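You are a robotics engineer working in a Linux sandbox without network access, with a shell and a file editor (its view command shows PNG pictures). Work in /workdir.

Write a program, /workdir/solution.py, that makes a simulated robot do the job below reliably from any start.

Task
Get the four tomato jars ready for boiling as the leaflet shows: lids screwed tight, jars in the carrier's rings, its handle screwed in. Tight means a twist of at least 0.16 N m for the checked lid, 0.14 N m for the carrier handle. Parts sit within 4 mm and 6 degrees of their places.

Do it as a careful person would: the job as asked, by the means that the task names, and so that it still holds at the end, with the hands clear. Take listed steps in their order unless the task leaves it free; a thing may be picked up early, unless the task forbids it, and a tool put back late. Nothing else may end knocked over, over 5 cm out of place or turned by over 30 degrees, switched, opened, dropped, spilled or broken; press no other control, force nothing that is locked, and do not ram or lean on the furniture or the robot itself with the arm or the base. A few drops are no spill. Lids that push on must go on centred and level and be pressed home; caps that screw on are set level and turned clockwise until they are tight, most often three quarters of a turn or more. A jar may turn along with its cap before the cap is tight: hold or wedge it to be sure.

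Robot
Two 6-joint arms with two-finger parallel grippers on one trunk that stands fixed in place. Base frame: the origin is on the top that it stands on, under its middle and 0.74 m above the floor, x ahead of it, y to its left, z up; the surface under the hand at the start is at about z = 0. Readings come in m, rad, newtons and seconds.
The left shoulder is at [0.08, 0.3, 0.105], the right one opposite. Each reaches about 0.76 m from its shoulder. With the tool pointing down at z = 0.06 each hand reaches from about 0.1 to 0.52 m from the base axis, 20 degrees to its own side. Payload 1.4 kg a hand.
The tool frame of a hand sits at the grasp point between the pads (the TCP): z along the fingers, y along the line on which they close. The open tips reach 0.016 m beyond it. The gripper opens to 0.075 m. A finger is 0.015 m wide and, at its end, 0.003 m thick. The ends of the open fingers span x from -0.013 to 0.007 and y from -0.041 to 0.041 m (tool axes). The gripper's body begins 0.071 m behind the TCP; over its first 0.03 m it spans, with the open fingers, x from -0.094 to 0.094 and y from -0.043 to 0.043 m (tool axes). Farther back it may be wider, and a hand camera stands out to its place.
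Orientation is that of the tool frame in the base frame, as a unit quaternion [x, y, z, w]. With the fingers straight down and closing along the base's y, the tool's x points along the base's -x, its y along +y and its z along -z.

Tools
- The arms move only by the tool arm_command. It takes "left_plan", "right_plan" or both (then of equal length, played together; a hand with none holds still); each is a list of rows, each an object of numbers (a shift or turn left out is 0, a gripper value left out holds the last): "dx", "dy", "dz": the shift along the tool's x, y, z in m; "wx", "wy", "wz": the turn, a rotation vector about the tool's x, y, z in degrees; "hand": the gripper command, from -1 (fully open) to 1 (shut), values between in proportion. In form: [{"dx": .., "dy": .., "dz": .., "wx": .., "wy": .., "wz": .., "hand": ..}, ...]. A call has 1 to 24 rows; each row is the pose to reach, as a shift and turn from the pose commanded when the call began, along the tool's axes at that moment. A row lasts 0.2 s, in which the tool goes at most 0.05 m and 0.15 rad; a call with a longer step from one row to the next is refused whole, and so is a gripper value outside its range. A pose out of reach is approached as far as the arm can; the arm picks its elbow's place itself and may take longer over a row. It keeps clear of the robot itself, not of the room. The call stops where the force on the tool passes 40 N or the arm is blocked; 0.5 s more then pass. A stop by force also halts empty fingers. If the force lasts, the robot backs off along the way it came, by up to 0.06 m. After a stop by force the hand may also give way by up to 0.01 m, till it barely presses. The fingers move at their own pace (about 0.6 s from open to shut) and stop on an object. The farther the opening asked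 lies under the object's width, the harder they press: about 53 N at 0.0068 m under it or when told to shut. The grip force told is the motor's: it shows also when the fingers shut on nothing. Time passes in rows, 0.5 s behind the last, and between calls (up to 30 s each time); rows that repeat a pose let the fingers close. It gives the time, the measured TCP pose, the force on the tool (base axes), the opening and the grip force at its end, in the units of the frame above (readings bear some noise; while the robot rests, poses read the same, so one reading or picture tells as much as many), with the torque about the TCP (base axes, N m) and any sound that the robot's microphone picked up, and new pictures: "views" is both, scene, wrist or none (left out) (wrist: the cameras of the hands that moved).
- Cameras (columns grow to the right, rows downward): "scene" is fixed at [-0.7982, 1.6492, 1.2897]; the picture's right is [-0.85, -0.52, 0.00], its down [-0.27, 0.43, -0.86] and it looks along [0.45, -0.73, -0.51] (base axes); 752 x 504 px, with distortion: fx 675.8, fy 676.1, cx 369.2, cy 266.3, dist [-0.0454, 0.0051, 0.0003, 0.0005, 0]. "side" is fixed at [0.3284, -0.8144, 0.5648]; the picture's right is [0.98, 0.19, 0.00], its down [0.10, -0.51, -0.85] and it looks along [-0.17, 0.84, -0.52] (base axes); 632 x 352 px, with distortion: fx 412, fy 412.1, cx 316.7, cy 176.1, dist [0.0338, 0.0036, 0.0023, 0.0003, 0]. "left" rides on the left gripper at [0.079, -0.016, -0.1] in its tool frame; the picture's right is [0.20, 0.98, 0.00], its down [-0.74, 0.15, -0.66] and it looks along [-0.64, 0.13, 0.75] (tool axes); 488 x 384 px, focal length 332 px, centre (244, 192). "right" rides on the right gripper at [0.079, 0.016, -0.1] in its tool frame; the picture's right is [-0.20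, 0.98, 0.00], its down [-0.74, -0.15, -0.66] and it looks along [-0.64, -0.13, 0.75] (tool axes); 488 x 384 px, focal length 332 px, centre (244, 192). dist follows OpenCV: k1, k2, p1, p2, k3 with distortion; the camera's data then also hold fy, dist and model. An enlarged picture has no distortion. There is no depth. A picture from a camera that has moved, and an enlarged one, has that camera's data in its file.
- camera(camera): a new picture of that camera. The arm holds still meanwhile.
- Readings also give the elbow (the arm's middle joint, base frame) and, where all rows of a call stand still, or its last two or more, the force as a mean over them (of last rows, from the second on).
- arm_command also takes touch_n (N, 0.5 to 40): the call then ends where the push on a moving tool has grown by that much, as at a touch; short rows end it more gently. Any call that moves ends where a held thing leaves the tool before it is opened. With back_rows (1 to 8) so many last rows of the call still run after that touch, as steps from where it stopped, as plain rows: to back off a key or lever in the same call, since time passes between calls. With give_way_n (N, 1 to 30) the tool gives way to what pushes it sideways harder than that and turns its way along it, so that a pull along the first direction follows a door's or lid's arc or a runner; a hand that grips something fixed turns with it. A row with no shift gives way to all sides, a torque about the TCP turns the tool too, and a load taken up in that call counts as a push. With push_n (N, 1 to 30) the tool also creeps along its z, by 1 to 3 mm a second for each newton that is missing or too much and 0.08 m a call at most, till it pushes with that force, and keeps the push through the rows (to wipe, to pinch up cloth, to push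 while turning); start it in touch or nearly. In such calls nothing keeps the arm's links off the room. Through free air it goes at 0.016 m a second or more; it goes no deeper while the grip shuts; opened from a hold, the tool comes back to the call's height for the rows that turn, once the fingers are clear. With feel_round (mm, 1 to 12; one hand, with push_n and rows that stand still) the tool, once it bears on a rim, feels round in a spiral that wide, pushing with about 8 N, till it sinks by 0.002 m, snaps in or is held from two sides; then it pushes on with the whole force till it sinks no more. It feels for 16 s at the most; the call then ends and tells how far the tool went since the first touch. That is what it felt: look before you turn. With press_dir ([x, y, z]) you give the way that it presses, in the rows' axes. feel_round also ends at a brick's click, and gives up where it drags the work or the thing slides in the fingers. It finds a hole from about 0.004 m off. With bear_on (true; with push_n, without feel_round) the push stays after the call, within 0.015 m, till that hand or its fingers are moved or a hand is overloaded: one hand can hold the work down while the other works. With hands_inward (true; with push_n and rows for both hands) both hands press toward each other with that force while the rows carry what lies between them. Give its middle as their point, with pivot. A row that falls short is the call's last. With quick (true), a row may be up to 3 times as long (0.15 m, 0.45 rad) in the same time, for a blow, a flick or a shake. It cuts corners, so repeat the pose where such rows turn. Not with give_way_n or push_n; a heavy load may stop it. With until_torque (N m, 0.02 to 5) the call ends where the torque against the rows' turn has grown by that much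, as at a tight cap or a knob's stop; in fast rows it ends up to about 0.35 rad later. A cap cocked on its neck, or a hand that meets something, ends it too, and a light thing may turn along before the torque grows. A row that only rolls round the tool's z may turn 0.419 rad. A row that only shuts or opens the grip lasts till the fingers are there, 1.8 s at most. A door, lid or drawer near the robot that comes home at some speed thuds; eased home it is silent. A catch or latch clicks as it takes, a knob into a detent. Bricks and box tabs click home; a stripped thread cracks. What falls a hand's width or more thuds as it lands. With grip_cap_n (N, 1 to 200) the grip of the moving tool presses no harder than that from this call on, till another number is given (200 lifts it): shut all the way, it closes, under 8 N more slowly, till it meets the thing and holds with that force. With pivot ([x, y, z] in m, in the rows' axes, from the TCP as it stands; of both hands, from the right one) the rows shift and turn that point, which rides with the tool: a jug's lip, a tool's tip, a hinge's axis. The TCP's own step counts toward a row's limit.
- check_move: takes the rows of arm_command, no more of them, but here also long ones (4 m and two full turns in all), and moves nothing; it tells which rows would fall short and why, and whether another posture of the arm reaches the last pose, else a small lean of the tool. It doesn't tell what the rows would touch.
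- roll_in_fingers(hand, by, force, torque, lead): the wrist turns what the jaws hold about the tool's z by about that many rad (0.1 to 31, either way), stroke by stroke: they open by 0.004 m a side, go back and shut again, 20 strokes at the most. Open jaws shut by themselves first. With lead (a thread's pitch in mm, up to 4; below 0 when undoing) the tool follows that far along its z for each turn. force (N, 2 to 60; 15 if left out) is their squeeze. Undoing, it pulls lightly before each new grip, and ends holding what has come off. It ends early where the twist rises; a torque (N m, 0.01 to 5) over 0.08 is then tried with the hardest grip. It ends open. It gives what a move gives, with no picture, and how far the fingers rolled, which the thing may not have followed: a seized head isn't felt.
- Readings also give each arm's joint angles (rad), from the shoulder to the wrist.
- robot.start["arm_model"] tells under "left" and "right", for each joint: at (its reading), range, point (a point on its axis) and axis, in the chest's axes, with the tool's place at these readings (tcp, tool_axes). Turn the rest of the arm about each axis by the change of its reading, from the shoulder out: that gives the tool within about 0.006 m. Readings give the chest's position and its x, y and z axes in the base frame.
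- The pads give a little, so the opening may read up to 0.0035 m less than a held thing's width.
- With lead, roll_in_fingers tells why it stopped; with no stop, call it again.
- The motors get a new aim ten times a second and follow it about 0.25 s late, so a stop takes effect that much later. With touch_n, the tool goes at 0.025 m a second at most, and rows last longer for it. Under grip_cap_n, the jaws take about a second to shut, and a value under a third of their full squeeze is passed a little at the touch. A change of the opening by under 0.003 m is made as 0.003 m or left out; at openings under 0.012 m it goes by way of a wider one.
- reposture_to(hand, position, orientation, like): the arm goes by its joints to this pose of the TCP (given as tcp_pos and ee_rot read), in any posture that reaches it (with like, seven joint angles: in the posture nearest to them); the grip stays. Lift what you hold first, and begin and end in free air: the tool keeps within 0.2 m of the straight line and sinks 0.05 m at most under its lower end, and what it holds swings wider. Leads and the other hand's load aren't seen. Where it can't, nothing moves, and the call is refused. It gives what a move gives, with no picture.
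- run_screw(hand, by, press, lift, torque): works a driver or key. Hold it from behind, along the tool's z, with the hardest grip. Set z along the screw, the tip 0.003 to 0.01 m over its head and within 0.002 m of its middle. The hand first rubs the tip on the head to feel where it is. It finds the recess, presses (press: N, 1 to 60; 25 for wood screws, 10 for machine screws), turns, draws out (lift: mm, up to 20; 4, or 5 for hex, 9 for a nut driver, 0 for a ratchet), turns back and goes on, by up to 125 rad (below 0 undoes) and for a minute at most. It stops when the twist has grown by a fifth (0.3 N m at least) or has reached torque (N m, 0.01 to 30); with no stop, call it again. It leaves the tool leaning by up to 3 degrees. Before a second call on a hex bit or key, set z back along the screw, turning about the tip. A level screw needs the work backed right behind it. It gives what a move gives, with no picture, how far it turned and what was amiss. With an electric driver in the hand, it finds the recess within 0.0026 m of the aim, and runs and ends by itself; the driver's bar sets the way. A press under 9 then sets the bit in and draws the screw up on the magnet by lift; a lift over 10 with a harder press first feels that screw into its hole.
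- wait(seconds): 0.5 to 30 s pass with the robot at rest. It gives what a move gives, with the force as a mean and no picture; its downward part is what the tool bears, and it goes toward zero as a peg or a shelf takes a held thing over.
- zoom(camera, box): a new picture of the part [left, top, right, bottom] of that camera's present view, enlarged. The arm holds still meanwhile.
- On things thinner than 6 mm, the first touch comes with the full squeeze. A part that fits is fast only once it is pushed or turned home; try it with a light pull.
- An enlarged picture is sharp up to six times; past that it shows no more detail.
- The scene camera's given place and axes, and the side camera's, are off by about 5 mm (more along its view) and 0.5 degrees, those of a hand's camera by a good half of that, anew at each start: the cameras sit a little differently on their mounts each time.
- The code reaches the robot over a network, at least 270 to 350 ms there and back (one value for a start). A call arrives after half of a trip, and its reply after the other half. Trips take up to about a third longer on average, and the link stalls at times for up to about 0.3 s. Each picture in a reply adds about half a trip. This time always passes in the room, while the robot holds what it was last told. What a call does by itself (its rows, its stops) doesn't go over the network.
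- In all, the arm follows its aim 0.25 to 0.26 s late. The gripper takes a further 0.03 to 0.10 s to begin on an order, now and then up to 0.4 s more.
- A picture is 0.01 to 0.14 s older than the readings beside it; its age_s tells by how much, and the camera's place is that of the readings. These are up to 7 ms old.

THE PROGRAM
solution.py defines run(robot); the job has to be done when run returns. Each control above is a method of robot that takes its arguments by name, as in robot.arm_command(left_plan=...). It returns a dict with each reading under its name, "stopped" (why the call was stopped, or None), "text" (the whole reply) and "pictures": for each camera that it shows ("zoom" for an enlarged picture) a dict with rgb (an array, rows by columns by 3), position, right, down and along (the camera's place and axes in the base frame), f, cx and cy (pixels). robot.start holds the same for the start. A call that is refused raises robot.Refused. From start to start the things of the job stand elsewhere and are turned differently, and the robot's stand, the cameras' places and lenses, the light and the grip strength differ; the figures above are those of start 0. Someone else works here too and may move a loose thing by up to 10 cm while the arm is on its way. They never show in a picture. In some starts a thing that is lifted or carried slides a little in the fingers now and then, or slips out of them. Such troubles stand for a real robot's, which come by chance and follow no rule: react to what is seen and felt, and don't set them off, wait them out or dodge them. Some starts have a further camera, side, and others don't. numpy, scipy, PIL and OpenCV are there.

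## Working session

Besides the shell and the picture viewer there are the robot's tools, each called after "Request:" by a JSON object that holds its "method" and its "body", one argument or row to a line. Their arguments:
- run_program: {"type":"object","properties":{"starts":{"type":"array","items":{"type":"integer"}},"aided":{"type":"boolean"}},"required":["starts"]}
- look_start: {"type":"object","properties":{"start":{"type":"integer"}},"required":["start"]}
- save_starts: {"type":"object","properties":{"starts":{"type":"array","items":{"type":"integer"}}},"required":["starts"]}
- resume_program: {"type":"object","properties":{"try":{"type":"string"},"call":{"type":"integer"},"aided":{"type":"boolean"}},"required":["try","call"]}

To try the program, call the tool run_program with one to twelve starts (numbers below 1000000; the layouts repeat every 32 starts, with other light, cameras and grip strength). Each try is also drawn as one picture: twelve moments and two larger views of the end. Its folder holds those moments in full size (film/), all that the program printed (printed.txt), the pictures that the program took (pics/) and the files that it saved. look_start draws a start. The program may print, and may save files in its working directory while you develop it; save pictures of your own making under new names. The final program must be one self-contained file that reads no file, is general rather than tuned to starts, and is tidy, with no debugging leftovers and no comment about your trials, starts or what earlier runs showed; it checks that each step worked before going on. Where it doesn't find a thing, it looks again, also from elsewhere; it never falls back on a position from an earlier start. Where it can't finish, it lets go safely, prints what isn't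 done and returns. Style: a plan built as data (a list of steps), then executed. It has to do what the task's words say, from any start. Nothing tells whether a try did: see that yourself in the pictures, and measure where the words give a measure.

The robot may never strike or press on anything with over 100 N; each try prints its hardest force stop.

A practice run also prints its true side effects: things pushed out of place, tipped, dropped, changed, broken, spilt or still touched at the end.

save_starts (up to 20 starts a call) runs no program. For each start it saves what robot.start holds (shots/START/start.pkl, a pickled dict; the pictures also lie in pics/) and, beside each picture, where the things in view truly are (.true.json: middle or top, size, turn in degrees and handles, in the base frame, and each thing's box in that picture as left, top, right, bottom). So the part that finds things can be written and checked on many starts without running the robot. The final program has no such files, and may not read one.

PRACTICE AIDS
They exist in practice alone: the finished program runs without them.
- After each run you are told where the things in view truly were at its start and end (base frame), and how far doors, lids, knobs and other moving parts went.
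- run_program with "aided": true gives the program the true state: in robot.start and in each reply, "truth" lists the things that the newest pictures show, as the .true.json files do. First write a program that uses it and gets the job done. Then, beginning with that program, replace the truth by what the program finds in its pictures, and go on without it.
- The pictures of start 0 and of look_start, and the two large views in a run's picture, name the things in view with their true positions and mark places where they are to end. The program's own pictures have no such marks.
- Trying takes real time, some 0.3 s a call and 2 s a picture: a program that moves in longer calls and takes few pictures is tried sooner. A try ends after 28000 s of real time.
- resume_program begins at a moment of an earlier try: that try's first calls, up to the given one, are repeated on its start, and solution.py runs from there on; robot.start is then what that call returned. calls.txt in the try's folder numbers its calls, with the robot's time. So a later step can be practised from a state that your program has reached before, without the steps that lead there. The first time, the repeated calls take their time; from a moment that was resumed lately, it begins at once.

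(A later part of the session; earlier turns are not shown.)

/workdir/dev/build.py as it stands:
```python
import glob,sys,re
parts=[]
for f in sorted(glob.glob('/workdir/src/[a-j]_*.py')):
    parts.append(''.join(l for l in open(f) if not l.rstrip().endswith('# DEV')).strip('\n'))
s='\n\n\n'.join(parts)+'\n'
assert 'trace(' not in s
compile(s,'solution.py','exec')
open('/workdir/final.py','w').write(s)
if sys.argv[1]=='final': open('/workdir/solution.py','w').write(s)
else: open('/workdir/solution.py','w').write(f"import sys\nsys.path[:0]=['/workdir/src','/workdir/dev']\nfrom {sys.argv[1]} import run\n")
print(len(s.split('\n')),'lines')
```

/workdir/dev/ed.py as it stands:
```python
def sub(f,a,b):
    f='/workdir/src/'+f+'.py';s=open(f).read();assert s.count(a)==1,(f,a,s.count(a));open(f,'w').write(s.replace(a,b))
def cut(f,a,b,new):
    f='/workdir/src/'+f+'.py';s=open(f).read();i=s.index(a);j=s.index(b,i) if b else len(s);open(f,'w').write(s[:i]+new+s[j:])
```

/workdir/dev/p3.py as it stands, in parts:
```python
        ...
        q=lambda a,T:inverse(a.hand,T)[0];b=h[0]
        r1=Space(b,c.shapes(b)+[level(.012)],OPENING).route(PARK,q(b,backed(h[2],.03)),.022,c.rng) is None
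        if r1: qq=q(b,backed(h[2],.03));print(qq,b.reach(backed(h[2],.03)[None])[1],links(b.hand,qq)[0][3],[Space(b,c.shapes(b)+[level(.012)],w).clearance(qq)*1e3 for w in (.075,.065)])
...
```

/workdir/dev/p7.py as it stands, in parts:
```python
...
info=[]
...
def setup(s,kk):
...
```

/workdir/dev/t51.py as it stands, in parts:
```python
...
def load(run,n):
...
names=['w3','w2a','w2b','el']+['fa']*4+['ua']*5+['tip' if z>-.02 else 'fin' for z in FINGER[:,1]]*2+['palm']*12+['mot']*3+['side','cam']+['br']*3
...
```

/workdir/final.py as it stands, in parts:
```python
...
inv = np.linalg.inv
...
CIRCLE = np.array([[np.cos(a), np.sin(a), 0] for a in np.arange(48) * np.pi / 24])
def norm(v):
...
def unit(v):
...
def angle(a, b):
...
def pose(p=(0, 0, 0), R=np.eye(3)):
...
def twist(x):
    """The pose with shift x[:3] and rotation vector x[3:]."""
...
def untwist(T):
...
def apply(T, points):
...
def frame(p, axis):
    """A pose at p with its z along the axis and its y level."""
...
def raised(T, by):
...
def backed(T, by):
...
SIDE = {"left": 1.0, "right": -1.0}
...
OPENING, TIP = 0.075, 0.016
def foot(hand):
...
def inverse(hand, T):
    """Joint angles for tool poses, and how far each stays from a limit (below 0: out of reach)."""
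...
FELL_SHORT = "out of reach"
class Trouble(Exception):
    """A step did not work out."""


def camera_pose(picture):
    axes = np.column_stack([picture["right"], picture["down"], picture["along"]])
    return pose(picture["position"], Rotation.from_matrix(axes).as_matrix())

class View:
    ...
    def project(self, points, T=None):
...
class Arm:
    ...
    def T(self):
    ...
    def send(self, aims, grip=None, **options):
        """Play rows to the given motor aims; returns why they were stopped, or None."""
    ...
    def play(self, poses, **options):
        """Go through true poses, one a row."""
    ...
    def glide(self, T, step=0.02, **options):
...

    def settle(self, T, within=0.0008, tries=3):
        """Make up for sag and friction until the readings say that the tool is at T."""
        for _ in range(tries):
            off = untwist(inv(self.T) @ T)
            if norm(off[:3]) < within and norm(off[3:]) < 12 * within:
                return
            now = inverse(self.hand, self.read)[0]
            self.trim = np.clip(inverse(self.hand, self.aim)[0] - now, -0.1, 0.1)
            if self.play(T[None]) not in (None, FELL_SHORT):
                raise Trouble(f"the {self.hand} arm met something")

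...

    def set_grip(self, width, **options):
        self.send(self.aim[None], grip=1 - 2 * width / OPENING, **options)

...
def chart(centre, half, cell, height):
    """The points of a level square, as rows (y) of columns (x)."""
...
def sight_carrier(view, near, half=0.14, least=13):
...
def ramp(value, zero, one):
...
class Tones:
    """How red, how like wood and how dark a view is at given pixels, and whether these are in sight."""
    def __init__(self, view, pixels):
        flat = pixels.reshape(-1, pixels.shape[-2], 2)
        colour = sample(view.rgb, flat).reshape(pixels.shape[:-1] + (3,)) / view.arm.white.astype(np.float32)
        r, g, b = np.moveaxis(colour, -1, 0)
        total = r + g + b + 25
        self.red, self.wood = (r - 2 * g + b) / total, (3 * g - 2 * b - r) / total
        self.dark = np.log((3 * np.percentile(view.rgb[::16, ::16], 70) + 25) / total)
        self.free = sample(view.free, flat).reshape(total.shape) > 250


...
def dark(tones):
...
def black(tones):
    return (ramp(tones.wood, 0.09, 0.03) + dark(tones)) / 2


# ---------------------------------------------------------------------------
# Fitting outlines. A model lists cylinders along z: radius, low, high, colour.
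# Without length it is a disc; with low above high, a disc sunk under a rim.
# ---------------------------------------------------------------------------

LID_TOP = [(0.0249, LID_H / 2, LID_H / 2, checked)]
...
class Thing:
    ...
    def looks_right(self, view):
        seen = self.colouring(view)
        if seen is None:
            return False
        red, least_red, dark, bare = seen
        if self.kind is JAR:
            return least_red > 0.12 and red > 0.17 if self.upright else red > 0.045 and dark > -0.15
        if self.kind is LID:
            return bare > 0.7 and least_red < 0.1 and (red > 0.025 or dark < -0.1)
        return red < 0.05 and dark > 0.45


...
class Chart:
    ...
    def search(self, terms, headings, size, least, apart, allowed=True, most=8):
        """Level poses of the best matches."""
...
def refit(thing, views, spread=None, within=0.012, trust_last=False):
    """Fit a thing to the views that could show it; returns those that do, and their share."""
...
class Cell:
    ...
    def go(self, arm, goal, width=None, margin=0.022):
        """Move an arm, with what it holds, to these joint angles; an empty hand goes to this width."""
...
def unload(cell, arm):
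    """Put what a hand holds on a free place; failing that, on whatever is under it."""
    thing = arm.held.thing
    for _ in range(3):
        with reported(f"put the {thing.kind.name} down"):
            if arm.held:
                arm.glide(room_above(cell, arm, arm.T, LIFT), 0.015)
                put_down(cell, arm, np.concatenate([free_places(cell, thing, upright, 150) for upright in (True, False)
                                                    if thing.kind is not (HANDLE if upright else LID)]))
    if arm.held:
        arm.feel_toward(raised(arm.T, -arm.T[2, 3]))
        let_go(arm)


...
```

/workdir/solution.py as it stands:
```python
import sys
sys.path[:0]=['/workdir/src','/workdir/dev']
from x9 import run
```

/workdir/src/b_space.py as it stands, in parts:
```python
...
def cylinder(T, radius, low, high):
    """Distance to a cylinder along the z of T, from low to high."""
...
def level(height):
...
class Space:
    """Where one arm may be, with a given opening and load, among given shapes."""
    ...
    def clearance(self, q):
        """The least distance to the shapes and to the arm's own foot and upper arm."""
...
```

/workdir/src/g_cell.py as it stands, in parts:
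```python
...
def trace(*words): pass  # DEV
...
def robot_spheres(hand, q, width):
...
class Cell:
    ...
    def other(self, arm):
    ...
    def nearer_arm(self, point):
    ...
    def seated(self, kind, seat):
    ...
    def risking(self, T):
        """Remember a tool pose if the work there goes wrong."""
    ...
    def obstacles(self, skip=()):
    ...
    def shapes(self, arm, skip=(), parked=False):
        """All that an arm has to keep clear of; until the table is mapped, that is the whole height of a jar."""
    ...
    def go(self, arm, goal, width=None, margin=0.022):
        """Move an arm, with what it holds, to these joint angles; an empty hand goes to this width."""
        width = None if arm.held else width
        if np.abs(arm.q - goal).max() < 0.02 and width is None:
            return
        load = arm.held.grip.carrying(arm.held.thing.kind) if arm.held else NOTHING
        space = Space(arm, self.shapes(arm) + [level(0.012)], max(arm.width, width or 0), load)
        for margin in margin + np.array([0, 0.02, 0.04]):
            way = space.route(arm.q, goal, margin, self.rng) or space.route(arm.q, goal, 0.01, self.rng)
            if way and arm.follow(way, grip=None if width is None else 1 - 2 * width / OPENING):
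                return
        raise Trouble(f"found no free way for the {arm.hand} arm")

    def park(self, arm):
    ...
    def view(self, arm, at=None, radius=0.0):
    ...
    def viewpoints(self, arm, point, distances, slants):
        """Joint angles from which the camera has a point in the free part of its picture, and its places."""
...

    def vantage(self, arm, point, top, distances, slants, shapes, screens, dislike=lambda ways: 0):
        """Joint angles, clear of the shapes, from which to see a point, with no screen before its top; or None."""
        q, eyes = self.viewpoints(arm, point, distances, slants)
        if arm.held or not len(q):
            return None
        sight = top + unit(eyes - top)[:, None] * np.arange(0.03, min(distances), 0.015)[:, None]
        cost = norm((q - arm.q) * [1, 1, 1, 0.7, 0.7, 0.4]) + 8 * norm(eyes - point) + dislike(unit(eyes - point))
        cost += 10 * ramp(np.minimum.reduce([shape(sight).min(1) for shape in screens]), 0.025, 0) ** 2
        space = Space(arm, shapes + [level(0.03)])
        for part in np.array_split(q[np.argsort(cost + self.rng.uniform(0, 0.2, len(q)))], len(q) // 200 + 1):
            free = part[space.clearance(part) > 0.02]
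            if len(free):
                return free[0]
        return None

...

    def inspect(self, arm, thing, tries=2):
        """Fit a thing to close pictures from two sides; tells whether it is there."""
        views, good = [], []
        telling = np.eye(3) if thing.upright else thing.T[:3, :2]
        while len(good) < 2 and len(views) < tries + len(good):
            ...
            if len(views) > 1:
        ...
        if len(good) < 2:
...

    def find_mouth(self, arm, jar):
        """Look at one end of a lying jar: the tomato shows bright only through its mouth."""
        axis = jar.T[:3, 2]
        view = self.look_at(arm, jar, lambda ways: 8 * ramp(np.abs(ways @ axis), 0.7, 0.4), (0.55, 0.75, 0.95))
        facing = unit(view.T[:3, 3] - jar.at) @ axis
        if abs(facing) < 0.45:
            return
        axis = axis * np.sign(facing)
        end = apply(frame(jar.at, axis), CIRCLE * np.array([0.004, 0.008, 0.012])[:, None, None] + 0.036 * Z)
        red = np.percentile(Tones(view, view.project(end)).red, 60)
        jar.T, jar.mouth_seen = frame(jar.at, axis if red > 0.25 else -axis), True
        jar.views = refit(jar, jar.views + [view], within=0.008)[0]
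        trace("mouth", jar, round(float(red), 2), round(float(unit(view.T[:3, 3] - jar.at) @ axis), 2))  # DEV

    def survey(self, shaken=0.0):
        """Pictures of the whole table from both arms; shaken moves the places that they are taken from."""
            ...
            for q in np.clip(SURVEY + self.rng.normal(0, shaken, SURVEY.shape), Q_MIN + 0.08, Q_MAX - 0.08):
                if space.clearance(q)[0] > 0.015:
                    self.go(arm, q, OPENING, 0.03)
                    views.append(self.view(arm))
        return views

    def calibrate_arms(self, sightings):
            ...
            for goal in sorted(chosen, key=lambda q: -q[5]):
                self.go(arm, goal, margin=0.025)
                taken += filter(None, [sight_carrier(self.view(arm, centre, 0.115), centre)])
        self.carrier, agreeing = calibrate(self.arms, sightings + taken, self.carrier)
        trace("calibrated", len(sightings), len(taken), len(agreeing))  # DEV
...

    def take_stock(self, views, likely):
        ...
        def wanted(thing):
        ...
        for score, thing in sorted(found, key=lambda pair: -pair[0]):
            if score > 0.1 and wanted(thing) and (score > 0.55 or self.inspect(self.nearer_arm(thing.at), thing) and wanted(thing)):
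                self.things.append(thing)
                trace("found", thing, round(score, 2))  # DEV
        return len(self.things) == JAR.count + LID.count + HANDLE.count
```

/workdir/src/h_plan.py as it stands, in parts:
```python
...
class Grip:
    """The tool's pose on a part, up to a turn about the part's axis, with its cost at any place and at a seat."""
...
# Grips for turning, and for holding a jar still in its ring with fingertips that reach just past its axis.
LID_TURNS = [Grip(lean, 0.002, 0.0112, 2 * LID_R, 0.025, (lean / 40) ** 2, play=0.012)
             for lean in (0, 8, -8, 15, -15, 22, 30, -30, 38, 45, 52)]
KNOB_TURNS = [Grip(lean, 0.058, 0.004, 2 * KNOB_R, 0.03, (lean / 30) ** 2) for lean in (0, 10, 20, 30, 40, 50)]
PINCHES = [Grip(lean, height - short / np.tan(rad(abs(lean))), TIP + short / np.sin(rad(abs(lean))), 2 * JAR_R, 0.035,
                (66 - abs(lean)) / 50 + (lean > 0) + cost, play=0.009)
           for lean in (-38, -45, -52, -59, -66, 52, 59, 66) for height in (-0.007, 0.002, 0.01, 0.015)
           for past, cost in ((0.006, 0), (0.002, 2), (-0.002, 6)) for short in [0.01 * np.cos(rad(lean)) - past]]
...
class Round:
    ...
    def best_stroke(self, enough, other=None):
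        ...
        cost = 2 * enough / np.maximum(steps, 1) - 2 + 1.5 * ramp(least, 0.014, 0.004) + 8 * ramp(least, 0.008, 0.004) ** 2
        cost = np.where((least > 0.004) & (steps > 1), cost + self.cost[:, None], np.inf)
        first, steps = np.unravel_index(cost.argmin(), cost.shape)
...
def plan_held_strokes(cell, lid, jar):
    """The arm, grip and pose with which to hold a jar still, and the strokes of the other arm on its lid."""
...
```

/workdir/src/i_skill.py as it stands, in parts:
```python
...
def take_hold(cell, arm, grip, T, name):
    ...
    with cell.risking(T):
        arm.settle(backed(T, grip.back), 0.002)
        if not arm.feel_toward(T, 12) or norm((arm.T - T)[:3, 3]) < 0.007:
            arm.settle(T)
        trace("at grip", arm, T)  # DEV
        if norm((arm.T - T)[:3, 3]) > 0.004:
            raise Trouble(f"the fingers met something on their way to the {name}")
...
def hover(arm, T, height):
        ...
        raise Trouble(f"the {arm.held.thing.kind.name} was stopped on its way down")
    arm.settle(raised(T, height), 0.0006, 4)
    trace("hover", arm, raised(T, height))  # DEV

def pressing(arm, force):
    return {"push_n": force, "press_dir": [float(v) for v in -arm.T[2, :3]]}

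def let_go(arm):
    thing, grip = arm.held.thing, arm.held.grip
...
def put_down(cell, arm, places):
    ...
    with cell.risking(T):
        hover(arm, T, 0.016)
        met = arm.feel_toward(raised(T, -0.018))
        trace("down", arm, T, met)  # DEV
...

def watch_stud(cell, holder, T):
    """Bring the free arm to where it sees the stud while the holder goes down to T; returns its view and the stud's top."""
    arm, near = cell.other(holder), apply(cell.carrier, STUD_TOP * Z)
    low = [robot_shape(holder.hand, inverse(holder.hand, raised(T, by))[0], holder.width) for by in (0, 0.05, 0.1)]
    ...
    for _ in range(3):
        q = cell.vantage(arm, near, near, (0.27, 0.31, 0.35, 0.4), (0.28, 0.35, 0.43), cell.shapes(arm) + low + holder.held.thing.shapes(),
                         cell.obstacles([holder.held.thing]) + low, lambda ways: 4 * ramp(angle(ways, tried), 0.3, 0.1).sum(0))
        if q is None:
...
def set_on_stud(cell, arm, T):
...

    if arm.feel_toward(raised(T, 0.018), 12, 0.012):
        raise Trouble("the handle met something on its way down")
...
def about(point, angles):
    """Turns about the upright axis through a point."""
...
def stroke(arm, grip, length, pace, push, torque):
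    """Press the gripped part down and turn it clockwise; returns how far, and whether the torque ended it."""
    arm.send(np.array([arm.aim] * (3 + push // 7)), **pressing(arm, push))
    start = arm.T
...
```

```bash
cd /workdir/dev && cat > p8.py <<'EOF'
from p7 import *
from t51 import names
h_plan.LID_TURNS[:]=[Grip(lean, 0.002, 0.0112, 2 * LID_R, 0.025, (lean / 40) ** 2, play=0.012) for lean in (0, 8, -8, 15, -15, 22,-22, 30, -30, 38,-38, 45, 52,59,66)]
h_plan.PINCHES[:]=[Grip(lean, height - short / np.tan(rad(abs(lean))), TIP + short / np.sin(rad(abs(lean))), 2 * JAR_R, 0.035,
                (66 - abs(lean)) / 50 + (lean > 0) + cost, play=0.009)
           for lean in (-38, -45, -52, -59, -66, -73,38,45,52, 59, 66,73) for height in (-0.009,-0.003, 0.002, 0.01, 0.015)
           for past, cost in ((0.006, 0), (0.002, 2), (-0.002, 6)) for short in [0.01 * np.cos(rad(lean)) - past]]
h_plan.trace=lambda *w:info.append(w)
for s,kk in eval(sys.argv[1]):
    c,l=setup(s,kk)
    h,(a,g,T,ln)=plan_held_strokes(c,l,c.seated(JAR,kk));b=h[0];q=lambda a,T:inverse(a.hand,T)[0]
    B=robot_spheres(b.hand,q(b,h[2]),.054);dd=[]
    for an in np.linspace(0.1,-ln-.1,8):
        A=robot_spheres(a.hand,q(a,about(l.at,an)@T),.052);D=norm(A[:,None,:3]-B[:,:3])-A[:,None,3]-B[:,3];i,j=np.unravel_index(D.argmin(),D.shape);dd.append('%.0f%s-%s'%(D.min()*1e3,names[i],names[j]))
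    k=h_plan.PINCHES.index(h[1])
    print(s,kk,f"{a.hand[0]}{lean(g)}:{np.degrees(ln):.0f}/{lean(h[1])},h{k//3%5},p{k%3}({info[-1][1]:.1f})",'pinch z',h[2][:3,2],'turn z',T[:3,2],*dd,flush=True)
EOF
(python3 p8.py "[(20,3),(29,1),(24,2),(22,3)]" > /tmp/a.txt 2>&1 & python3 p8.py "[(7,2),(19,0),(3,0),(16,0)]" > /tmp/b.txt 2>&1; wait); cat /tmp/a.txt /tmp/b.txt; grep -A6 "tighten lid 2$" ../runs/026_start29/notes.txt | cut -c1-200 | grep -v inspect; grep "turning\|strokes\|pinched" ../runs/026_start{29,22}/notes.txt | cut -c1-150
```

```text
20 3 r59:11/59,h0,p2(15.7) pinch z [ 0.  -0.9 -0.5] turn z [-0.1  0.9 -0.5] 3tip-tip 4tip-tip 5tip-tip 6tip-tip 6tip-tip 5tip-tip 4tip-tip 3tip-tip
29 1 l59:11/59,h0,p2(15.7) pinch z [-0.   0.9 -0.5] turn z [ 0.1 -0.9 -0.5] 3tip-tip 4tip-tip 5tip-tip 6tip-tip 6tip-tip 5tip-tip 4tip-tip 3tip-tip
24 2 l59:11/59,h0,p2(15.7) pinch z [-0.   0.9 -0.5] turn z [ 0.1 -0.9 -0.5] 3tip-tip 4tip-tip 5tip-tip 6tip-tip 6tip-tip 5tip-tip 4tip-tip 3tip-tip
22 3 r-15:28/-52,h1,p2(8.6) pinch z [-0.1 -0.8 -0.6] turn z [ 0.3  0.1 -1. ] 15tip-tip 15tip-fin 14tip-fin 14tip-fin 14tip-fin 13palm-cam 9palm-cam 5palm-cam
7 2 r66:22/-38,h0,p0(6.5) pinch z [-0.2 -0.6 -0.8] turn z [-0.   0.9 -0.4] 5fin-cam 7fin-cam 8fin-cam 9fin-cam 11fin-cam 13fin-cam 14tip-tip 12tip-tip
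19 0 l59:22/-38,h0,p0(6.4) pinch z [-0.5  0.4 -0.8] turn z [ 0.8 -0.2 -0.5] 8tip-fin 9tip-tip 9fin-cam 7fin-cam 6fin-cam 4fin-cam 3fin-cam 1fin-cam
3 0 l66:22/-38,h0,p0(6.4) pinch z [-0.2  0.6 -0.8] turn z [ 0.3 -0.9 -0.4] 12tip-tip 14tip-tip 13fin-cam 11fin-cam 9fin-cam 8fin-cam 7fin-cam 5fin-cam
16 0 l-15:22/-45,h0,p0(5.2) pinch z [-0.2  0.7 -0.7] turn z [ 0.  -0.3 -1. ] 8br-cam 9br-cam 9br-cam 9br-cam 9br-cam 7palm-cam 5palm-cam 3palm-cam
2080.6 c1007 v221 STEP tighten lid 2
2085.8 c1011 v223 again lid[201  54  86] t1 h-20 err[ 0.7 -0.3 -1.4] tt0 ty2
2085.8 c1011 v223 turning 12.13 344
2126.5 c1018 v223 at grip r[201.   31.4  49.1] F[ 0.1  0.5 -2.9] M-0.02 w65.0 g0 off[0.2 0.1 0.4] 0.3deg
2127.7 c1019 v223 closed r[201.   30.8  49.1] F[-0.9  0.4  2. ] M-0.03 w53.6 g51
2127.7 c1019 v223 pinched jar[201  54  50] t0 h0 err[ 0.7 -0.3  0. ] tt0 ty-9 [0.5]
../runs/026_start29/notes.txt:1523.2 c738 v149 strokes left 0 124
../runs/026_start29/notes.txt:1582.3 c765 v151 turning 1.1 567
../runs/026_start29/notes.txt:1604.9 c773 v151 pinched jar[282  54  50] t0 h0 err[-0.5 -2.   0. ] tt0 ty90 [-0.4]
../runs/026_start29/notes.txt:1604.9 c773 v151 strokes left -8 34
../runs/026_start29/notes.txt:1743.5 c841 v177 turning 2.18 574
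../runs/026_start29/notes.txt:1767.2 c847 v177 pinched jar[284  56  50] t0 h0 err[ 0.8 -0.3  0. ] tt0 ty90 [-0.7]
../runs/026_start29/notes.txt:1767.2 c847 v177 strokes left -8 28
../runs/026_start29/notes.txt:2025.4 c983 v221 strokes left 0 124
../runs/026_start29/notes.txt:2085.8 c1011 v223 turning 12.13 344
../runs/026_start29/notes.txt:2127.7 c1019 v223 pinched jar[201  54  50] t0 h0 err[ 0.7 -0.3  0. ] tt0 ty-9 [0.5]
../runs/026_start29/notes.txt:2127.7 c1019 v223 strokes left 52 22
../runs/026_start29/notes.txt:2253.9 c1082 v236 strokes left 0 124
../runs/026_start29/notes.txt:2317.5 c1111 v238 turning 1.29 729
../runs/026_start29/notes.txt:2337.1 c1118 v238 pinched jar[279 136  50] t0 h0 err[1.8 0.1 0.2] tt0 ty12 [-0.3]
../runs/026_start29/notes.txt:2337.1 c1118 v238 strokes right 38 34
../runs/026_start29/notes.txt:2467.9 c1185 v251 strokes left 8 124
../runs/026_start29/notes.txt:2532.4 c1213 v253 turning 1.35 653
../runs/026_start29/notes.txt:2552.8 c1219 v253 pinched jar[198 131  50] t0 h0 err[ 1.1 -1.   0. ] tt0 ty-122 [-0.6]
../runs/026_start29/notes.txt:2552.8 c1219 v253 strokes right 38 34
../runs/026_start29/notes.txt:2731.1 c1307 v276 strokes left 10 124
../runs/026_start22/notes.txt: 537.1 c266 v86 strokes right 8 124
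../runs/026_start22/notes.txt: 602.0 c293 v88 turning 1.03 552
../runs/026_start22/notes.txt: 618.6 c300 v88 pinched jar[312  -1  50] t0 h0 err[ 0.4 -1.   0.1] tt0 ty-97 [0.2]
../runs/026_start22/notes.txt: 618.6 c300 v88 strokes left -8 28
../runs/026_start22/notes.txt: 756.5 c365 v101 strokes left 8 124
../runs/026_start22/notes.txt: 818.3 c390 v103 turning 1.32 869
../runs/026_start22/notes.txt: 834.7 c397 v103 pinched jar[233 -24  50] t0 h0 err[-0.5 -0.3 -0.2] tt0 ty-144 [-0.3]
../runs/026_start22/notes.txt: 834.7 c397 v103 strokes left 0 34
../runs/026_start22/notes.txt: 964.0 c464 v127 turning 1.69 891
../runs/026_start22/notes.txt: 993.9 c472 v127 pinched jar[236 -25  50] t0 h0 err[ 1.3 -0.7 -0.2] tt1 ty-144 [-0.4]
../runs/026_start22/notes.txt: 993.9 c472 v127 strokes right -8 34
../runs/026_start22/notes.txt:1127.4 c541 v141 strokes left 8 124
../runs/026_start22/notes.txt:1187.5 c569 v143 turning 2.46 600
../runs/026_start22/notes.txt:1208.5 c575 v143 pinched jar[290  76  50] t0 h0 err[1.1 0.9 0. ] tt0 ty-120 [0.1]
../runs/026_start22/notes.txt:1208.5 c575 v143 strokes right 38 34
```

```bash
cd /workdir/dev && cat > /tmp/e2.py <<'EOF'
import sys;sys.path.insert(0,'/workdir/dev')
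from ed import *
sub('h_plan','''LID_TURNS = [Grip(lean, 0.002, 0.0112, 2 * LID_R, 0.025, (lean / 40) ** 2, play=0.012)
             for lean in (0, 8, -8, 15, -15, 22, 30, -30, 38, 45, 52)]''','''LID_TURNS = [Grip(lean, height, 0.0112, 2 * LID_R, 0.025, (lean / 40) ** 2 + cost, play=0.012)
             for height, cost, leans in [(0.002, 0, (0, 8, -8, 15, -15, 22, -22, 30, -30, 38, 45, 52)), (0.005, 0.7, (38, 45, 52, 59))]
             for lean in leans]''')
sub('h_plan','for height in (-0.007, 0.002, 0.01, 0.015)','for height in (-0.009, -0.004, 0.002, 0.01, 0.015)')
sub('h_plan','(steps > 1)','(steps > 2)')
s=open('p3.py').read().replace(".022,c.rng) is None",".01,c.rng) is None");open('p3.py','w').write(s)
EOF
python3 /tmp/e2.py; (timeout 1500 python3 p3.py "[3,7,8,0,1,2,4,5,6,9,10,11,12,13,14,15]" > /tmp/a.txt 2>&1 &  timeout 1500 python3 p3.py "[16,19,20,29,24,22,17,18,21,23,25,26,27,28,30,31]" > /tmp/b.txt 2>&1 &) ; sleep 5; grep -h "at grip" ../runs/026_*/notes.txt | awk '{print $0}' | python3 -c "
import sys,re,numpy as np
v=[np.linalg.norm(np.array(re.search(r'off\[([^]]*)\]',l)[1].split(),float)) for l in sys.stdin];print(len(v),np.percentile(v,[50,75,90,95,98,100]))"; grep -B3 "fingers met something" ../runs/026_*/notes.txt | grep "at grip" | cut -c1-200
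```

```text
186 [ 0.70710678  0.96824325  1.81244377  2.53004402 26.25904484 86.36370766]
../runs/026_start22/notes.txt- 850.9 c406 v103 at grip l[225.2 -17.1 122.6] F[-0.5 -0.6  1.8] M0.02 w66.0 g0 off[-10.6   5.2  22.4] 1.6deg
../runs/026_start29/notes.txt-1618.0 c780 v151 at grip l[287.1  32.3 183.7] F[0.3 0.4 3.7] M-0.05 w66.0 g0 off[  4.6 -22.7  83.2] 13.7deg
../runs/026_start3/notes.txt- 723.0 c344 v98 at grip l[  66.6 -126.5   46.1] F[-0.1 -0.4  1.1] M0.05 w69.9 g0 off[ 0.9 -0.1 28.5] 0.2deg
../runs/026_start3/notes.txt- 868.6 c412 v127 at grip l[  66.  -125.8   47. ] F[0.4 0.2 0.8] M0.02 w69.9 g0 off[ 0.9 -0.6 29.1] 0.1deg
../runs/026_start3/notes.txt-1022.5 c482 v156 at grip l[  72.6 -126.1   47.1] F[ 0.3 -0.9  1.7] M0.03 w69.9 g0 off[ 5.1 -2.2 27.9] 0.4deg
../runs/026_start3/notes.txt-1298.9 c615 v192 at grip r[378.2 157.5 100.4] F[-6.4 -8.1 -2.4] M0.01 w66.1 g0 off[0.2 0.7 4.4] 0.5deg
../runs/026_start8/notes.txt- 594.0 c289 v88 at grip r[376.4  85.9  79.6] F[-4.  -1.7  0.2] M-0.02 w65.1 g0 off[1.6 1.  3.8] 0.3deg
```

```bash
cd /workdir/dev && python3 - <<'EOF'
import pickle,glob,re,collections
C=collections.Counter();S=collections.Counter()
for f in glob.glob('/workdir/runs/02[456]_*/log.pkl'):
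    for e in pickle.load(open(f,'rb')):
        if e.get('stopped'): C[re.sub(r'[-\d.]+|left|right','#',e['stopped'])]+=1
        for k in e:
            if 'sound' in k and e[k]: S[re.sub(r'[-\d.]+','#',str(e[k]))]+=1
        if 'text' in e:
            for l in e['text'].split('\n'):
                if re.search('sound|heard|thud|click|crack',l): S[re.sub(r'[-\d.]+','#',l)[:150]]+=1
for k,v in C.most_common(): print(v,k)
print(S)
EOF
python3 lg.py 026_29 776:781,850:858 | cut -c1-330
```

```text
161 stopped in row # (# hand): the force on the tool changed by as much as was asked; the commanded pose now lies on the row's line, as far along as the tool got
80 stopped in row # (# hand): the force on the tool passed its limit at # N (the readings are from after the stop); the commanded pose is now the measured one
71 stopped in row # (# hand): the torque grew by the amount asked; the commanded pose is now the measured one
2 stopped in row # (# hand): the force on the tool changed by as much as was asked (hand on the other arm); the commanded pose now lies on the row's line, as far along as the tool got
1 stopped in row # (# hand): it sank and bears again, or is held from two sides; the commanded pose is now the measured one
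1 stopped in row # (# hand): the held thing # the tool; the commanded pose is now the measured one
Counter()Traceback (most recent call last):
  File "/workdir/dev/lg.py", line 4, in <module>
    for e in eval('L[%s]'%sys.argv[2]):
             ~~~~^^^^^^^^^^^^^^^^^^^^^
  File "<string>", line 1, in <module>
TypeError: list indices must be integers or slices, not tuple
```

```bash
cd /workdir/dev && python3 lg.py 026_29 774:781 | cut -c1-330; python3 lg.py 026_29 849:858 | cut -c1-330; python3 - <<'EOF'
import pickle
L=pickle.load(open('/workdir/runs/026_start29/log.pkl','rb'))
n=[e['n'] for e in L if e.get('stopped') and 'limit' in e['stopped']];print(n[:5],n[-3:])
print(L[n[0]]['text'])
EOF
grep -n "c8[5-9][0-9] \|c9[0-9][0-9] " ../runs/026_start29/notes.txt | cut -c1-170 | head -20
```

```text
774 l 24 [ 189.3 -327.4  -78.1   48.4  -28.   159.4] -0.7600000000000002 [] [309.1  79.  239.7] [-0.5, -0.4, 2.4] 0.05 0.066 stops so far: 80, the hardest at 53 N
775 l 6 [-48.8 -62.3  92.6  21.5   0.5   9.6] -0.7600000000000002 [] [278.7  28.9 186.6] [-3.3, 5.3, -1.0] -0.04 0.066 left hand out of reach, approached as far as the arm can: row 4 (row 4: the arm would meet the other arm; short by 0.01 m and 0.035 rad) | stops so far: 80, the hardest at 53 N
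776 l 2 [  2.7 -34.6  53.3  12.8   0.2  -4.9]  [] [278.7  28.9 186.6] [-3.3, 4.3, -0.6] -0.03 0.066 left hand out of reach, approached as far as the arm can: row 1 (row 1: the arm would meet the other arm; short by 0.033 m and 0.122 rad) | stops so far: 80, the hardest at 53 N
777 l 2 [  2.7 -34.6  53.3  12.8   0.2  -4.9]  [] [278.7  28.9 186.6] [-2.8, 4.8, 0.1] -0.05 0.066 left hand out of reach, approached as far as the arm can: row 1 (row 1: the arm would meet the other arm; short by 0.032 m and 0.122 rad) | stops so far: 80, the hardest at 53 N
778 l 2 [  2.7 -34.6  53.3  12.8   0.2  -4.9]  [] [278.7  28.9 186.6] [-3.0, 3.5, 0.1] -0.04 0.066 left hand out of reach, approached as far as the arm can: row 1 (row 1: the arm would meet the other arm; short by 0.034 m and 0.122 rad) | stops so far: 80, the hardest at 53 N
779 l 18 [  3.7 -41.   77.4  12.8   0.2  -4.9]  ['touch_n'] [278.7  28.9 186.6] [-1.7, 4.4, -0.3] -0.01 0.066 left hand out of reach, approached as far as the arm can: row 1 (row 1: the arm would meet the other arm; short by 0.005 m and 0.017 rad) | stops so far: 80, the hardest at 53 N
780 l 3 [ 0.4 -4.2  8.   1.3  0.  -0.5]  [] [278.7  28.8 186.5] [0.3, 0.4, 3.7] -0.05 0.066 left hand out of reach, approached as far as the arm can: row 2 (row 2: the arm would meet the other arm; short by 0.005 m and 0.017 rad) | the left forearm leant on something, up to 5 N | stops so far: 80, the hardest at 53 N
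849 l 1 [-2.6  0.2  0.5  0.3 -0.1 -0.2]  [] [282.4  52.1 132.2] [3.6, -1.9, 1.2] -0.01 0.066 stops so far: 80, the hardest at 53 N
850 l 5 [-1.2  1.  24.9 -0.   0.  -0. ]  ['touch_n'] [281.9  49.5 113.2] [-2.1, 2.9, 1.6] 0.05 0.066 stops so far: 80, the hardest at 53 N | stopped in row 5 (left hand): the force on the tool changed by as much as was asked (hand on the other arm); the commanded pose now lies on the row's line, as far along as the tool got
851 l 2 [-0.4  0.1  5.  -0.3 -0.3 -0. ]  [] [281.7  49.3 112.4] [-0.1, 2.5, 11.3] 0.14 0.0658 stops so far: 80, the hardest at 53 N
852 l 1 [-0.4 -0.1  4.2 -0.1 -0.2  0.3]  [] [281.7  49.  111.2] [-2.8, 5.8, 18.7] 0.25 0.0657 stops so far: 80, the hardest at 53 N
853 l 1 [-0.5 -0.   3.  -0.1 -0.4  0.3]  [] [281.9  49.1 109.7] [-2.0, 7.9, 19.7] 0.28 0.0657 stops so far: 80, the hardest at 53 N
854 l 1 [-0.   0.1  1.5  0.2 -0.2  0.4]  [] [281.9  49.1 108. ] [-1.8, 7.0, 20.7] 0.34 0.0657 stops so far: 80, the hardest at 53 N
855 l 1 [ 0.  0.  0.  0. -0. -0.] -0.17333333333333334 [] [281.5  48.8 108.1] [0.1, 6.7, 19.6] 0.02 0.052 stops so far: 80, the hardest at 53 N
856 l 4 [ 0.  0.  0.  0. -0. -0.]  ['push_n'] [281.6  48.6 109.1] [-0.7, 5.8, 11.4] 0.1 0.052 stops so far: 80, the hardest at 53 N
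857 l 15 [ 0.8  0.9  1.3 -3.8 -0.4 27.7]  ['until_torque', 'push_n'] [281.7  47.6 108.9] [3.3, 0.0, 3.2] -0.1 0.052 stops so far: 80, the hardest at 53 N | stopped in row 12 (left hand): the torque grew by the amount asked; the commanded pose is now the measured one
[431, 433, 435, 437, 439] [615, 617, 623]
time_s: 1019.7
left_tcp_pos: [0.2722, 0.4287, 0.0386]
left_ee_rot: [0.871, -0.461, -0.129, -0.111]
left_force: [0.5, -3.1, 18.8]
left_torque: [0.26, 0.44, 0.04]
left_width: 0.0548
left_grip_force: 45.4
left_joint angles: [-0.489, -0.093, 0.0, 2.244, 0.951, 1.909, 1.674]
left_elbow: [0.0559, 0.298, 0.368]
right_tcp_pos: [0.1574, -0.4285, 0.2686]
right_ee_rot: [0.407, 0.86, -0.142, 0.273]
right_force: [0.5, -0.1, -0.3]
right_torque: [0.04, 0.0, -0.02]
right_width: 0.0725
right_grip_force: 0.1
right_joint angles: [-0.908, -0.614, 0.0, 1.695, 1.435, 1.58, -0.026]
right_elbow: [-0.021, -0.1959, 0.3209]
left joints allow a turn about the tool's z of: [4.014, -0.349]
chest position: [0.0001, -0.0002, 0.1051]
chest axes: [[1.0, 0.0, 0.0002], [0.0, 1.0, 0.0003], [-0.0002, -0.0003, 1.0]]
stops so far: 1, the hardest at 50 N
stopped in row 3 (left hand): the force on the tool passed its limit at 50 N (the readings are from after the stop); the commanded pose is now the measured one
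192:1778.8 c854 v177 at grip l[283.5  54.6 100.3] F[-1.8  7.  20.7] M0.34 w65.7 g0 off[ 0.1  0.2 -0.2] 0.3deg
193:1780.1 c855 v177 closed l[283.1  54.3 100.4] F[ 0.1  6.7 19.6] M0.02 w52.0 g44
194:1787.4 c857 v177 stroke l[283.4  53.8 102. ] F[3.3 0.  3.2] M-0.10 w52.0 g44 17 stopped in row 12 (left hand): the torque grew by the amount
195:1795.2 c863 v177 closed l[284.5  54.2 100.6] F[ 0.1 -1.6  3.9] M0.03 w52.4 g44
196:1798.4 c865 v177 stroke l[283.2  53.  100.7] F[ 2.9 -1.   2.5] M-0.01 w52.4 g44 0 stopped in row 3 (left hand): the torque grew by the amount 
197:1818.1 c875 v179 inspect lid[284  55  85] t1 h72 err[ 1.5 -0.4 -2.1] tt0 ty-24 2 2 0.8
198:1818.1 c875 v179 again lid[284  55  85] t1 h72 err[ 1.5 -0.4 -2.1] tt0 ty-24
199:1818.1 c875 v179 STEP set lid 2 on its jar
200:1831.5 c880 v181 inspect jar[199  55  52] t0 h-174 err[-1.2 -0.1  1.8] tt0 ty20 2 2 0.7
201:1831.5 c880 v181 again jar[199  55  52] t0 h-174 err[-1.2 -0.1  1.8] tt0 ty20
202:1838.6 c884 v183 inspect lid[ 299 -178   16] t1 h14 err[ 0.7 -0.8 -0.2] tt0 ty18 2 2 0.8
203:1838.6 c884 v183 plan lid[ 299 -178   16] t1 h14 err[ 0.7 -0.8 -0.2] tt0 ty18 0.95 right 0 None
204:1842.3 c886 v184 last look lid[ 299 -178   16] t1 h14 err[78.7 32.2  0.8] tt20 ty-97 False
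205:1849.4 c890 v186 inspect lid[ 299 -178   16] t1 h14 err[78.7 32.2  0.8] tt20 ty-97 2 0 0.0
206:1852.9 c892 v187 inspect lid[ 299 -178   16] t1 h14 err[78.7 32.2  0.8] tt20 ty-97 3 0 0.0
207:1852.9 c892 v187 TROUBLE set lid 2 on its jar the lid is no longer where it was
208:1943.3 c942 v209 carrier [-2.6  2.4  3. ]
209:1943.3 c942 v209 found lid[351 -98  17] t3 h136 err[-0.9  0.4  1.2] tt0 ty23 0.89
210:1943.3 c942 v209 found lid[ 219 -211   15] t18 h-136 err[-0.7 -0.7 -0.2] tt20 ty-97 0.86
211:1943.3 c942 v209 found lid[ 433 -131   18] t1 h-82 err[-0.3  0.4  1. ] tt3 ty-121 0.73
```

```bash
cd /workdir/dev && cat > /tmp/e4.py <<'EOF'
import sys;sys.path.insert(0,'/workdir/dev')
from ed import *
sub('c_arm','''    """A step did not work out."""
''','''    """A step did not work out."""


class NoWay(Trouble):
    """An arm can't get to where it is wanted."""
''')
cut('c_arm','    def settle','    def set_grip','''    def settle(self, T, within=0.0008, tries=7):
        """Make up for sag and friction until the readings say that the tool is at T, or that it presses on something.

        Joints that stick and then jump get smaller corrections, and more tolerance, with each try."""
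        for k in range(tries):
            off = untwist(inv(self.T) @ T)
            if max(norm(off[:3]), norm(off[3:]) / 12) < within + 0.0005 * max(k - 2, 0) or self.force @ unit((self.T - T)[:3, 3]) > 17:
                return
            self.trim = np.clip(inverse(self.hand, self.aim)[0] - inverse(self.hand, self.read)[0], -0.1, 0.1)
            if self.play((self.T @ twist(off * (1 if k < 2 else 0.6)))[None]) not in (None, FELL_SHORT):
                raise Trouble(f"the {self.hand} arm met something")

    def feel_toward(self, T, step=0.005):
        """Go slowly to T; tells whether something was met. Friction stops the arm too, so it tries again after a stop."""
        touch, left = 12, np.inf
        while self.glide(T, step, touch_n=touch):
            was, left = left, norm((self.T - T)[:3, 3])
            if left > was - 0.003 or "other arm" in self.reply["text"]:
                return True
            touch, step = 16, 0.0025
        return False

    def pressing(self, force):
        return {"push_n": force, "press_dir": [float(v) for v in -self.T[2, :3]]}

    def press(self, force, shifts):
        """Push down with a force while going through these level shifts, one a row; returns how far the tool sank."""
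        height = self.T[2, 3]
        self.send(pose(shifts) @ self.aim, **self.pressing(force))
        return height - self.T[2, 3]

    def lower(self, floor):
        """Sink under a light push; tells whether the tool came to rest above this height."""
        while self.T[2, 3] > floor:
            if self.press(4, np.zeros((14, 3))) < 0.002:
                return True
        return False

''')
sub('i_skill','''        if not arm.feel_toward(T, 12) or norm((arm.T - T)[:3, 3]) < 0.007:
            arm.settle(T)
        trace("at grip", arm, T)  # DEV
        if norm((arm.T - T)[:3, 3]) > 0.004:''','''        if not arm.feel_toward(T):
            arm.settle(T)
        trace("at grip", arm, T)  # DEV
        if norm((arm.T - T)[:3, 3]) > 0.005:''')
sub('i_skill','arm.settle(backed(T, grip.back), 0.002)','arm.settle(backed(T, grip.back), 0.002, 4)')
sub('i_skill','''    arm.settle(raised(T, height), 0.0006, 4)''','''    arm.settle(raised(T, height), 0.0006)''')
cut('i_skill','def pressing','def let_go','')
cut('i_skill','        hover(arm, T, 0.016)\n        met','\n\ndef watch_stud','''        hover(arm, T, 0.014)
        met = arm.lower(T[2, 3] - 0.018)
        trace("down", arm, T, met, arm.held.thing)  # DEV
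        if not met or arm.T[2, 3] - T[2, 3] > 0.012:
            raise Trouble(f"the {arm.held.thing.kind.name} did not come to rest where it should")
    let_go(arm)


def spiral(reach):
    """Level shifts that wind out this far and come back."""
    k = np.arange(1, 24)
    return CIRCLE[8 * k % len(CIRCLE)] * (reach * np.minimum(k / 20, (23 - k) / 3))[:, None]


def put_home(cell, arm, T, rim):
    """Lower the held part into its seat, where the tool is at T; rim is how much higher it stands when it has missed."""
    with cell.risking(T):
        hover(arm, T, rim + 0.006)
        if not arm.lower(T[2, 3] - 0.012):
            raise Trouble(f"the {arm.held.thing.kind.name} met nothing to rest on")
        trace("down", arm, T, arm.held.thing)  # DEV
        for reach in (0.005, 0.008, 0.012):
            if arm.T[2, 3] - T[2, 3] > 0.3 * rim:
                sunk = arm.press(4, spiral(reach))
                trace("felt", arm, T, arm.held.thing)  # DEV
                if sunk > 0.003:
                    arm.lower(T[2, 3] - 0.012)
                    trace("sunk", arm, T, arm.held.thing)  # DEV
                    break
        if arm.T[2, 3] - T[2, 3] > 0.01:
            raise Trouble(f"the {arm.held.thing.kind.name} did not go into its place")
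''')
sub('i_skill','arm.feel_toward(raised(T, 0.018), 12, 0.012)','arm.feel_toward(raised(T, 0.018), 0.012)')
sub('i_skill','    arm.send(np.array([arm.aim] * (3 + push // 7)), **pressing(arm, push))','    arm.press(push, np.zeros((3 + push // 7, 3)))')
sub('i_skill','**pressing(arm, push))','**arm.pressing(push))')
sub('j_main','        arm.feel_toward(raised(arm.T, -arm.T[2, 3]))','        arm.lower(0)')
sub('i_skill','''        q = cell.vantage(arm, near, near, (0.27, 0.31, 0.35, 0.4), (0.28, 0.35, 0.43), cell.shapes(arm) + low + holder.held.thing.shapes(),
                         cell.obstacles([holder.held.thing]) + low, lambda ways: 4 * ramp(angle(ways, tried), 0.3, 0.1).sum(0))''',
'''        q = cell.vantage(arm, near, near, (0.27, 0.31, 0.35, 0.4), (0.28, 0.35, 0.43), cell.shapes(arm) + low + holder.held.thing.shapes(),
                         cell.obstacles([holder.held.thing]) + low, lambda ways: 4 * ramp(angle(ways, tried), 0.3, 0.1).sum(0))[1]''')
# vision
sub('g_cell','raise Trouble(f"found no free way','raise NoWay(f"found no free way')
cut('g_cell','    def vantage','    def inspect','''    def vantage(self, arm, point, top, distances, slants, shapes, screens, dislike):
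        """How flawed the best view of a point is, and its joint angles, clear of the shapes; None if there are none.

        Flaws are screens before its top, and the dislike for the direction from the point to the camera."""
        q, eyes = self.viewpoints(arm, point, distances, slants)
        if arm.held or not len(q):
            return np.inf, None
        sight = top + unit(eyes - top)[:, None] * np.arange(0.03, min(distances), 0.015)[:, None]
        flaw = dislike(unit(eyes - point)) + 10 * ramp(np.minimum.reduce([shape(sight).min(1) for shape in screens]), 0.025, 0) ** 2
        cost = flaw + norm((q - arm.q) * [1, 1, 1, 0.7, 0.7, 0.4]) + 8 * norm(eyes - point)
        space = Space(arm, shapes + [level(0.03)])
        for part in np.array_split(np.argsort(cost + self.rng.uniform(0, 0.2, len(q))), len(q) // 200 + 1):
            free = part[space.clearance(q[part]) > 0.02]
            if len(free):
                return flaw[free[0]], q[free[0]]
        return np.inf, None

    def look_at(self, arm, thing, dislike, slants=(0.15, 0.35, 0.55), wide=False, worst=np.inf):
        """A picture of a thing, by this arm and from close by if that gives a good one."""
        top = thing.at + thing.upright * thing.kind.half * Z
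        below = [other for other in self.things if other is thing or other.seat is not None and other.seat == thing.seat]
        screens = self.obstacles(below) + [cylinder(pose(foot(hand)), 0.045, -0.1, 0.04) for hand in SIDE]
        ranges = ((0.28, 0.31) if wide else (0.19, 0.24, 0.3), slants), ((0.27, 0.33, 0.38), (*slants, slants[-1] + 0.15))
        options = []
        for arm, choices in itertools.product((arm, self.other(arm)), ranges):
            flaw, q = self.vantage(arm, thing.at, top, *choices, self.shapes(arm, parked=True), screens, dislike)
            if flaw < worst:
                options.append((flaw + 0.6 * len(options), arm, q))
            if flaw < 2.5:
                break
        if not options:
            raise NoWay(f"found no place from which to see the {thing.kind.name}")
        _, arm, q = min(options, key=lambda option: option[0])
        self.park(self.other(arm))
        self.go(arm, q, OPENING)
        return self.view(arm, None if wide else thing.at, thing.kind.half + 0.05)

''')
cut('g_cell','    def find_mouth','    def survey','''    def find_mouth(self, arm, jar):
        """Look at the ends of a lying jar, as far as they can be seen: the tomato shows bright only through its mouth."""
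        ends, glows, views = [jar.T[:3, 2], -jar.T[:3, 2]], [0.0, 0.0], []
        for k, end in enumerate(ends):
            with contextlib.suppress(NoWay):
                if max(glows) < 0.1:
                    views.append(self.look_at(arm, jar, lambda ways: 8 * ramp(ways @ end, 0.7, 0.4), (0.55, 0.75, 0.95), worst=6.5))
                    glows[k] = glow(views[-1], jar.at + 0.03 * end) - 0.58
        if max(glows) > -0.03 and np.ptp(glows) > 0.06:
            jar.T, jar.mouth_seen = frame(jar.at, ends[np.argmax(glows)]), True
            jar.views = refit(jar, jar.views + views, within=0.008)[0]
        trace("mouth", jar, jar.mouth_seen, np.array(glows) * 100)  # DEV

''')
sub('g_cell','''                if space.clearance(q)[0] > 0.015:
                    self.go(arm, q, OPENING, 0.03)
                    views.append(self.view(arm))
''','''                with contextlib.suppress(NoWay):
                    if space.clearance(q)[0] > 0.015:
                        self.go(arm, q, OPENING, 0.03)
                        views.append(self.view(arm))
''')
sub('g_cell','''                self.go(arm, goal, margin=0.025)
                taken += filter(None, [sight_carrier(self.view(arm, centre, 0.115), centre)])
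''','''                with contextlib.suppress(NoWay):
                    self.go(arm, goal, margin=0.025)
                    taken += filter(None, [sight_carrier(self.view(arm, centre, 0.115), centre)])
''')
sub('g_cell','''            if score > 0.1 and wanted(thing) and (score > 0.55 or self.inspect(self.nearer_arm(thing.at), thing) and wanted(thing)):
                self.things.append(thing)
                trace("found", thing, round(score, 2))  # DEV
''','''            with contextlib.suppress(NoWay):
                if score > 0.1 and wanted(thing) and (score > 0.55 or self.inspect(self.nearer_arm(thing.at), thing) and wanted(thing)):
                    self.things.append(thing)
                    trace("found", thing, round(score, 2))  # DEV
''')
sub('e_see','''        self.dark = np.log(''','''        self.pure_red = (r - np.maximum(g, b)) / (r + 8)
        self.dark = np.log(''')
sub('e_see','''    return (ramp(tones.wood, 0.09, 0.03) + dark(tones)) / 2
''','''    return (ramp(tones.wood, 0.09, 0.03) + dark(tones)) / 2


def glow(view, point):
    """How pure the purest patch of red is that a view shows round a point."""
    tones = Tones(view, view.project(apply(frame(point, view.T[:3, 3] - point), chart((0, 0), 0.02, 0.001, 0.0))))
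    return cv2.blur(tones.pure_red * tones.free, (9, 9))[4:-4, 4:-4].max()
''')
sub('f_find','else red > 0.045 and dark > -0.15','else red > (0.025 if dark > 0.5 else 0.045) and dark > -0.15')
EOF
python3 /tmp/e4.py; python3 build.py devrun; cat /tmp/a.txt /tmp/b.txt
```

```text
2229 lines
3 l59:28/-45,48p8(5.4)d4.3 r38:34/-59,55p8(2.3)d5.1 l0:34/-59,55p8(1.0)d6.3 r38:34/-59,55p8(2.4)d5.1 43s
16 l-15:22/-45,43p8(5.2)d5.3 r52:28/-52,54p8(3.0)d6.8 l0:34/-59,55p8(1.0)d6.3 l-8:34/-52,48p8(1.9)d5.5 35s
```

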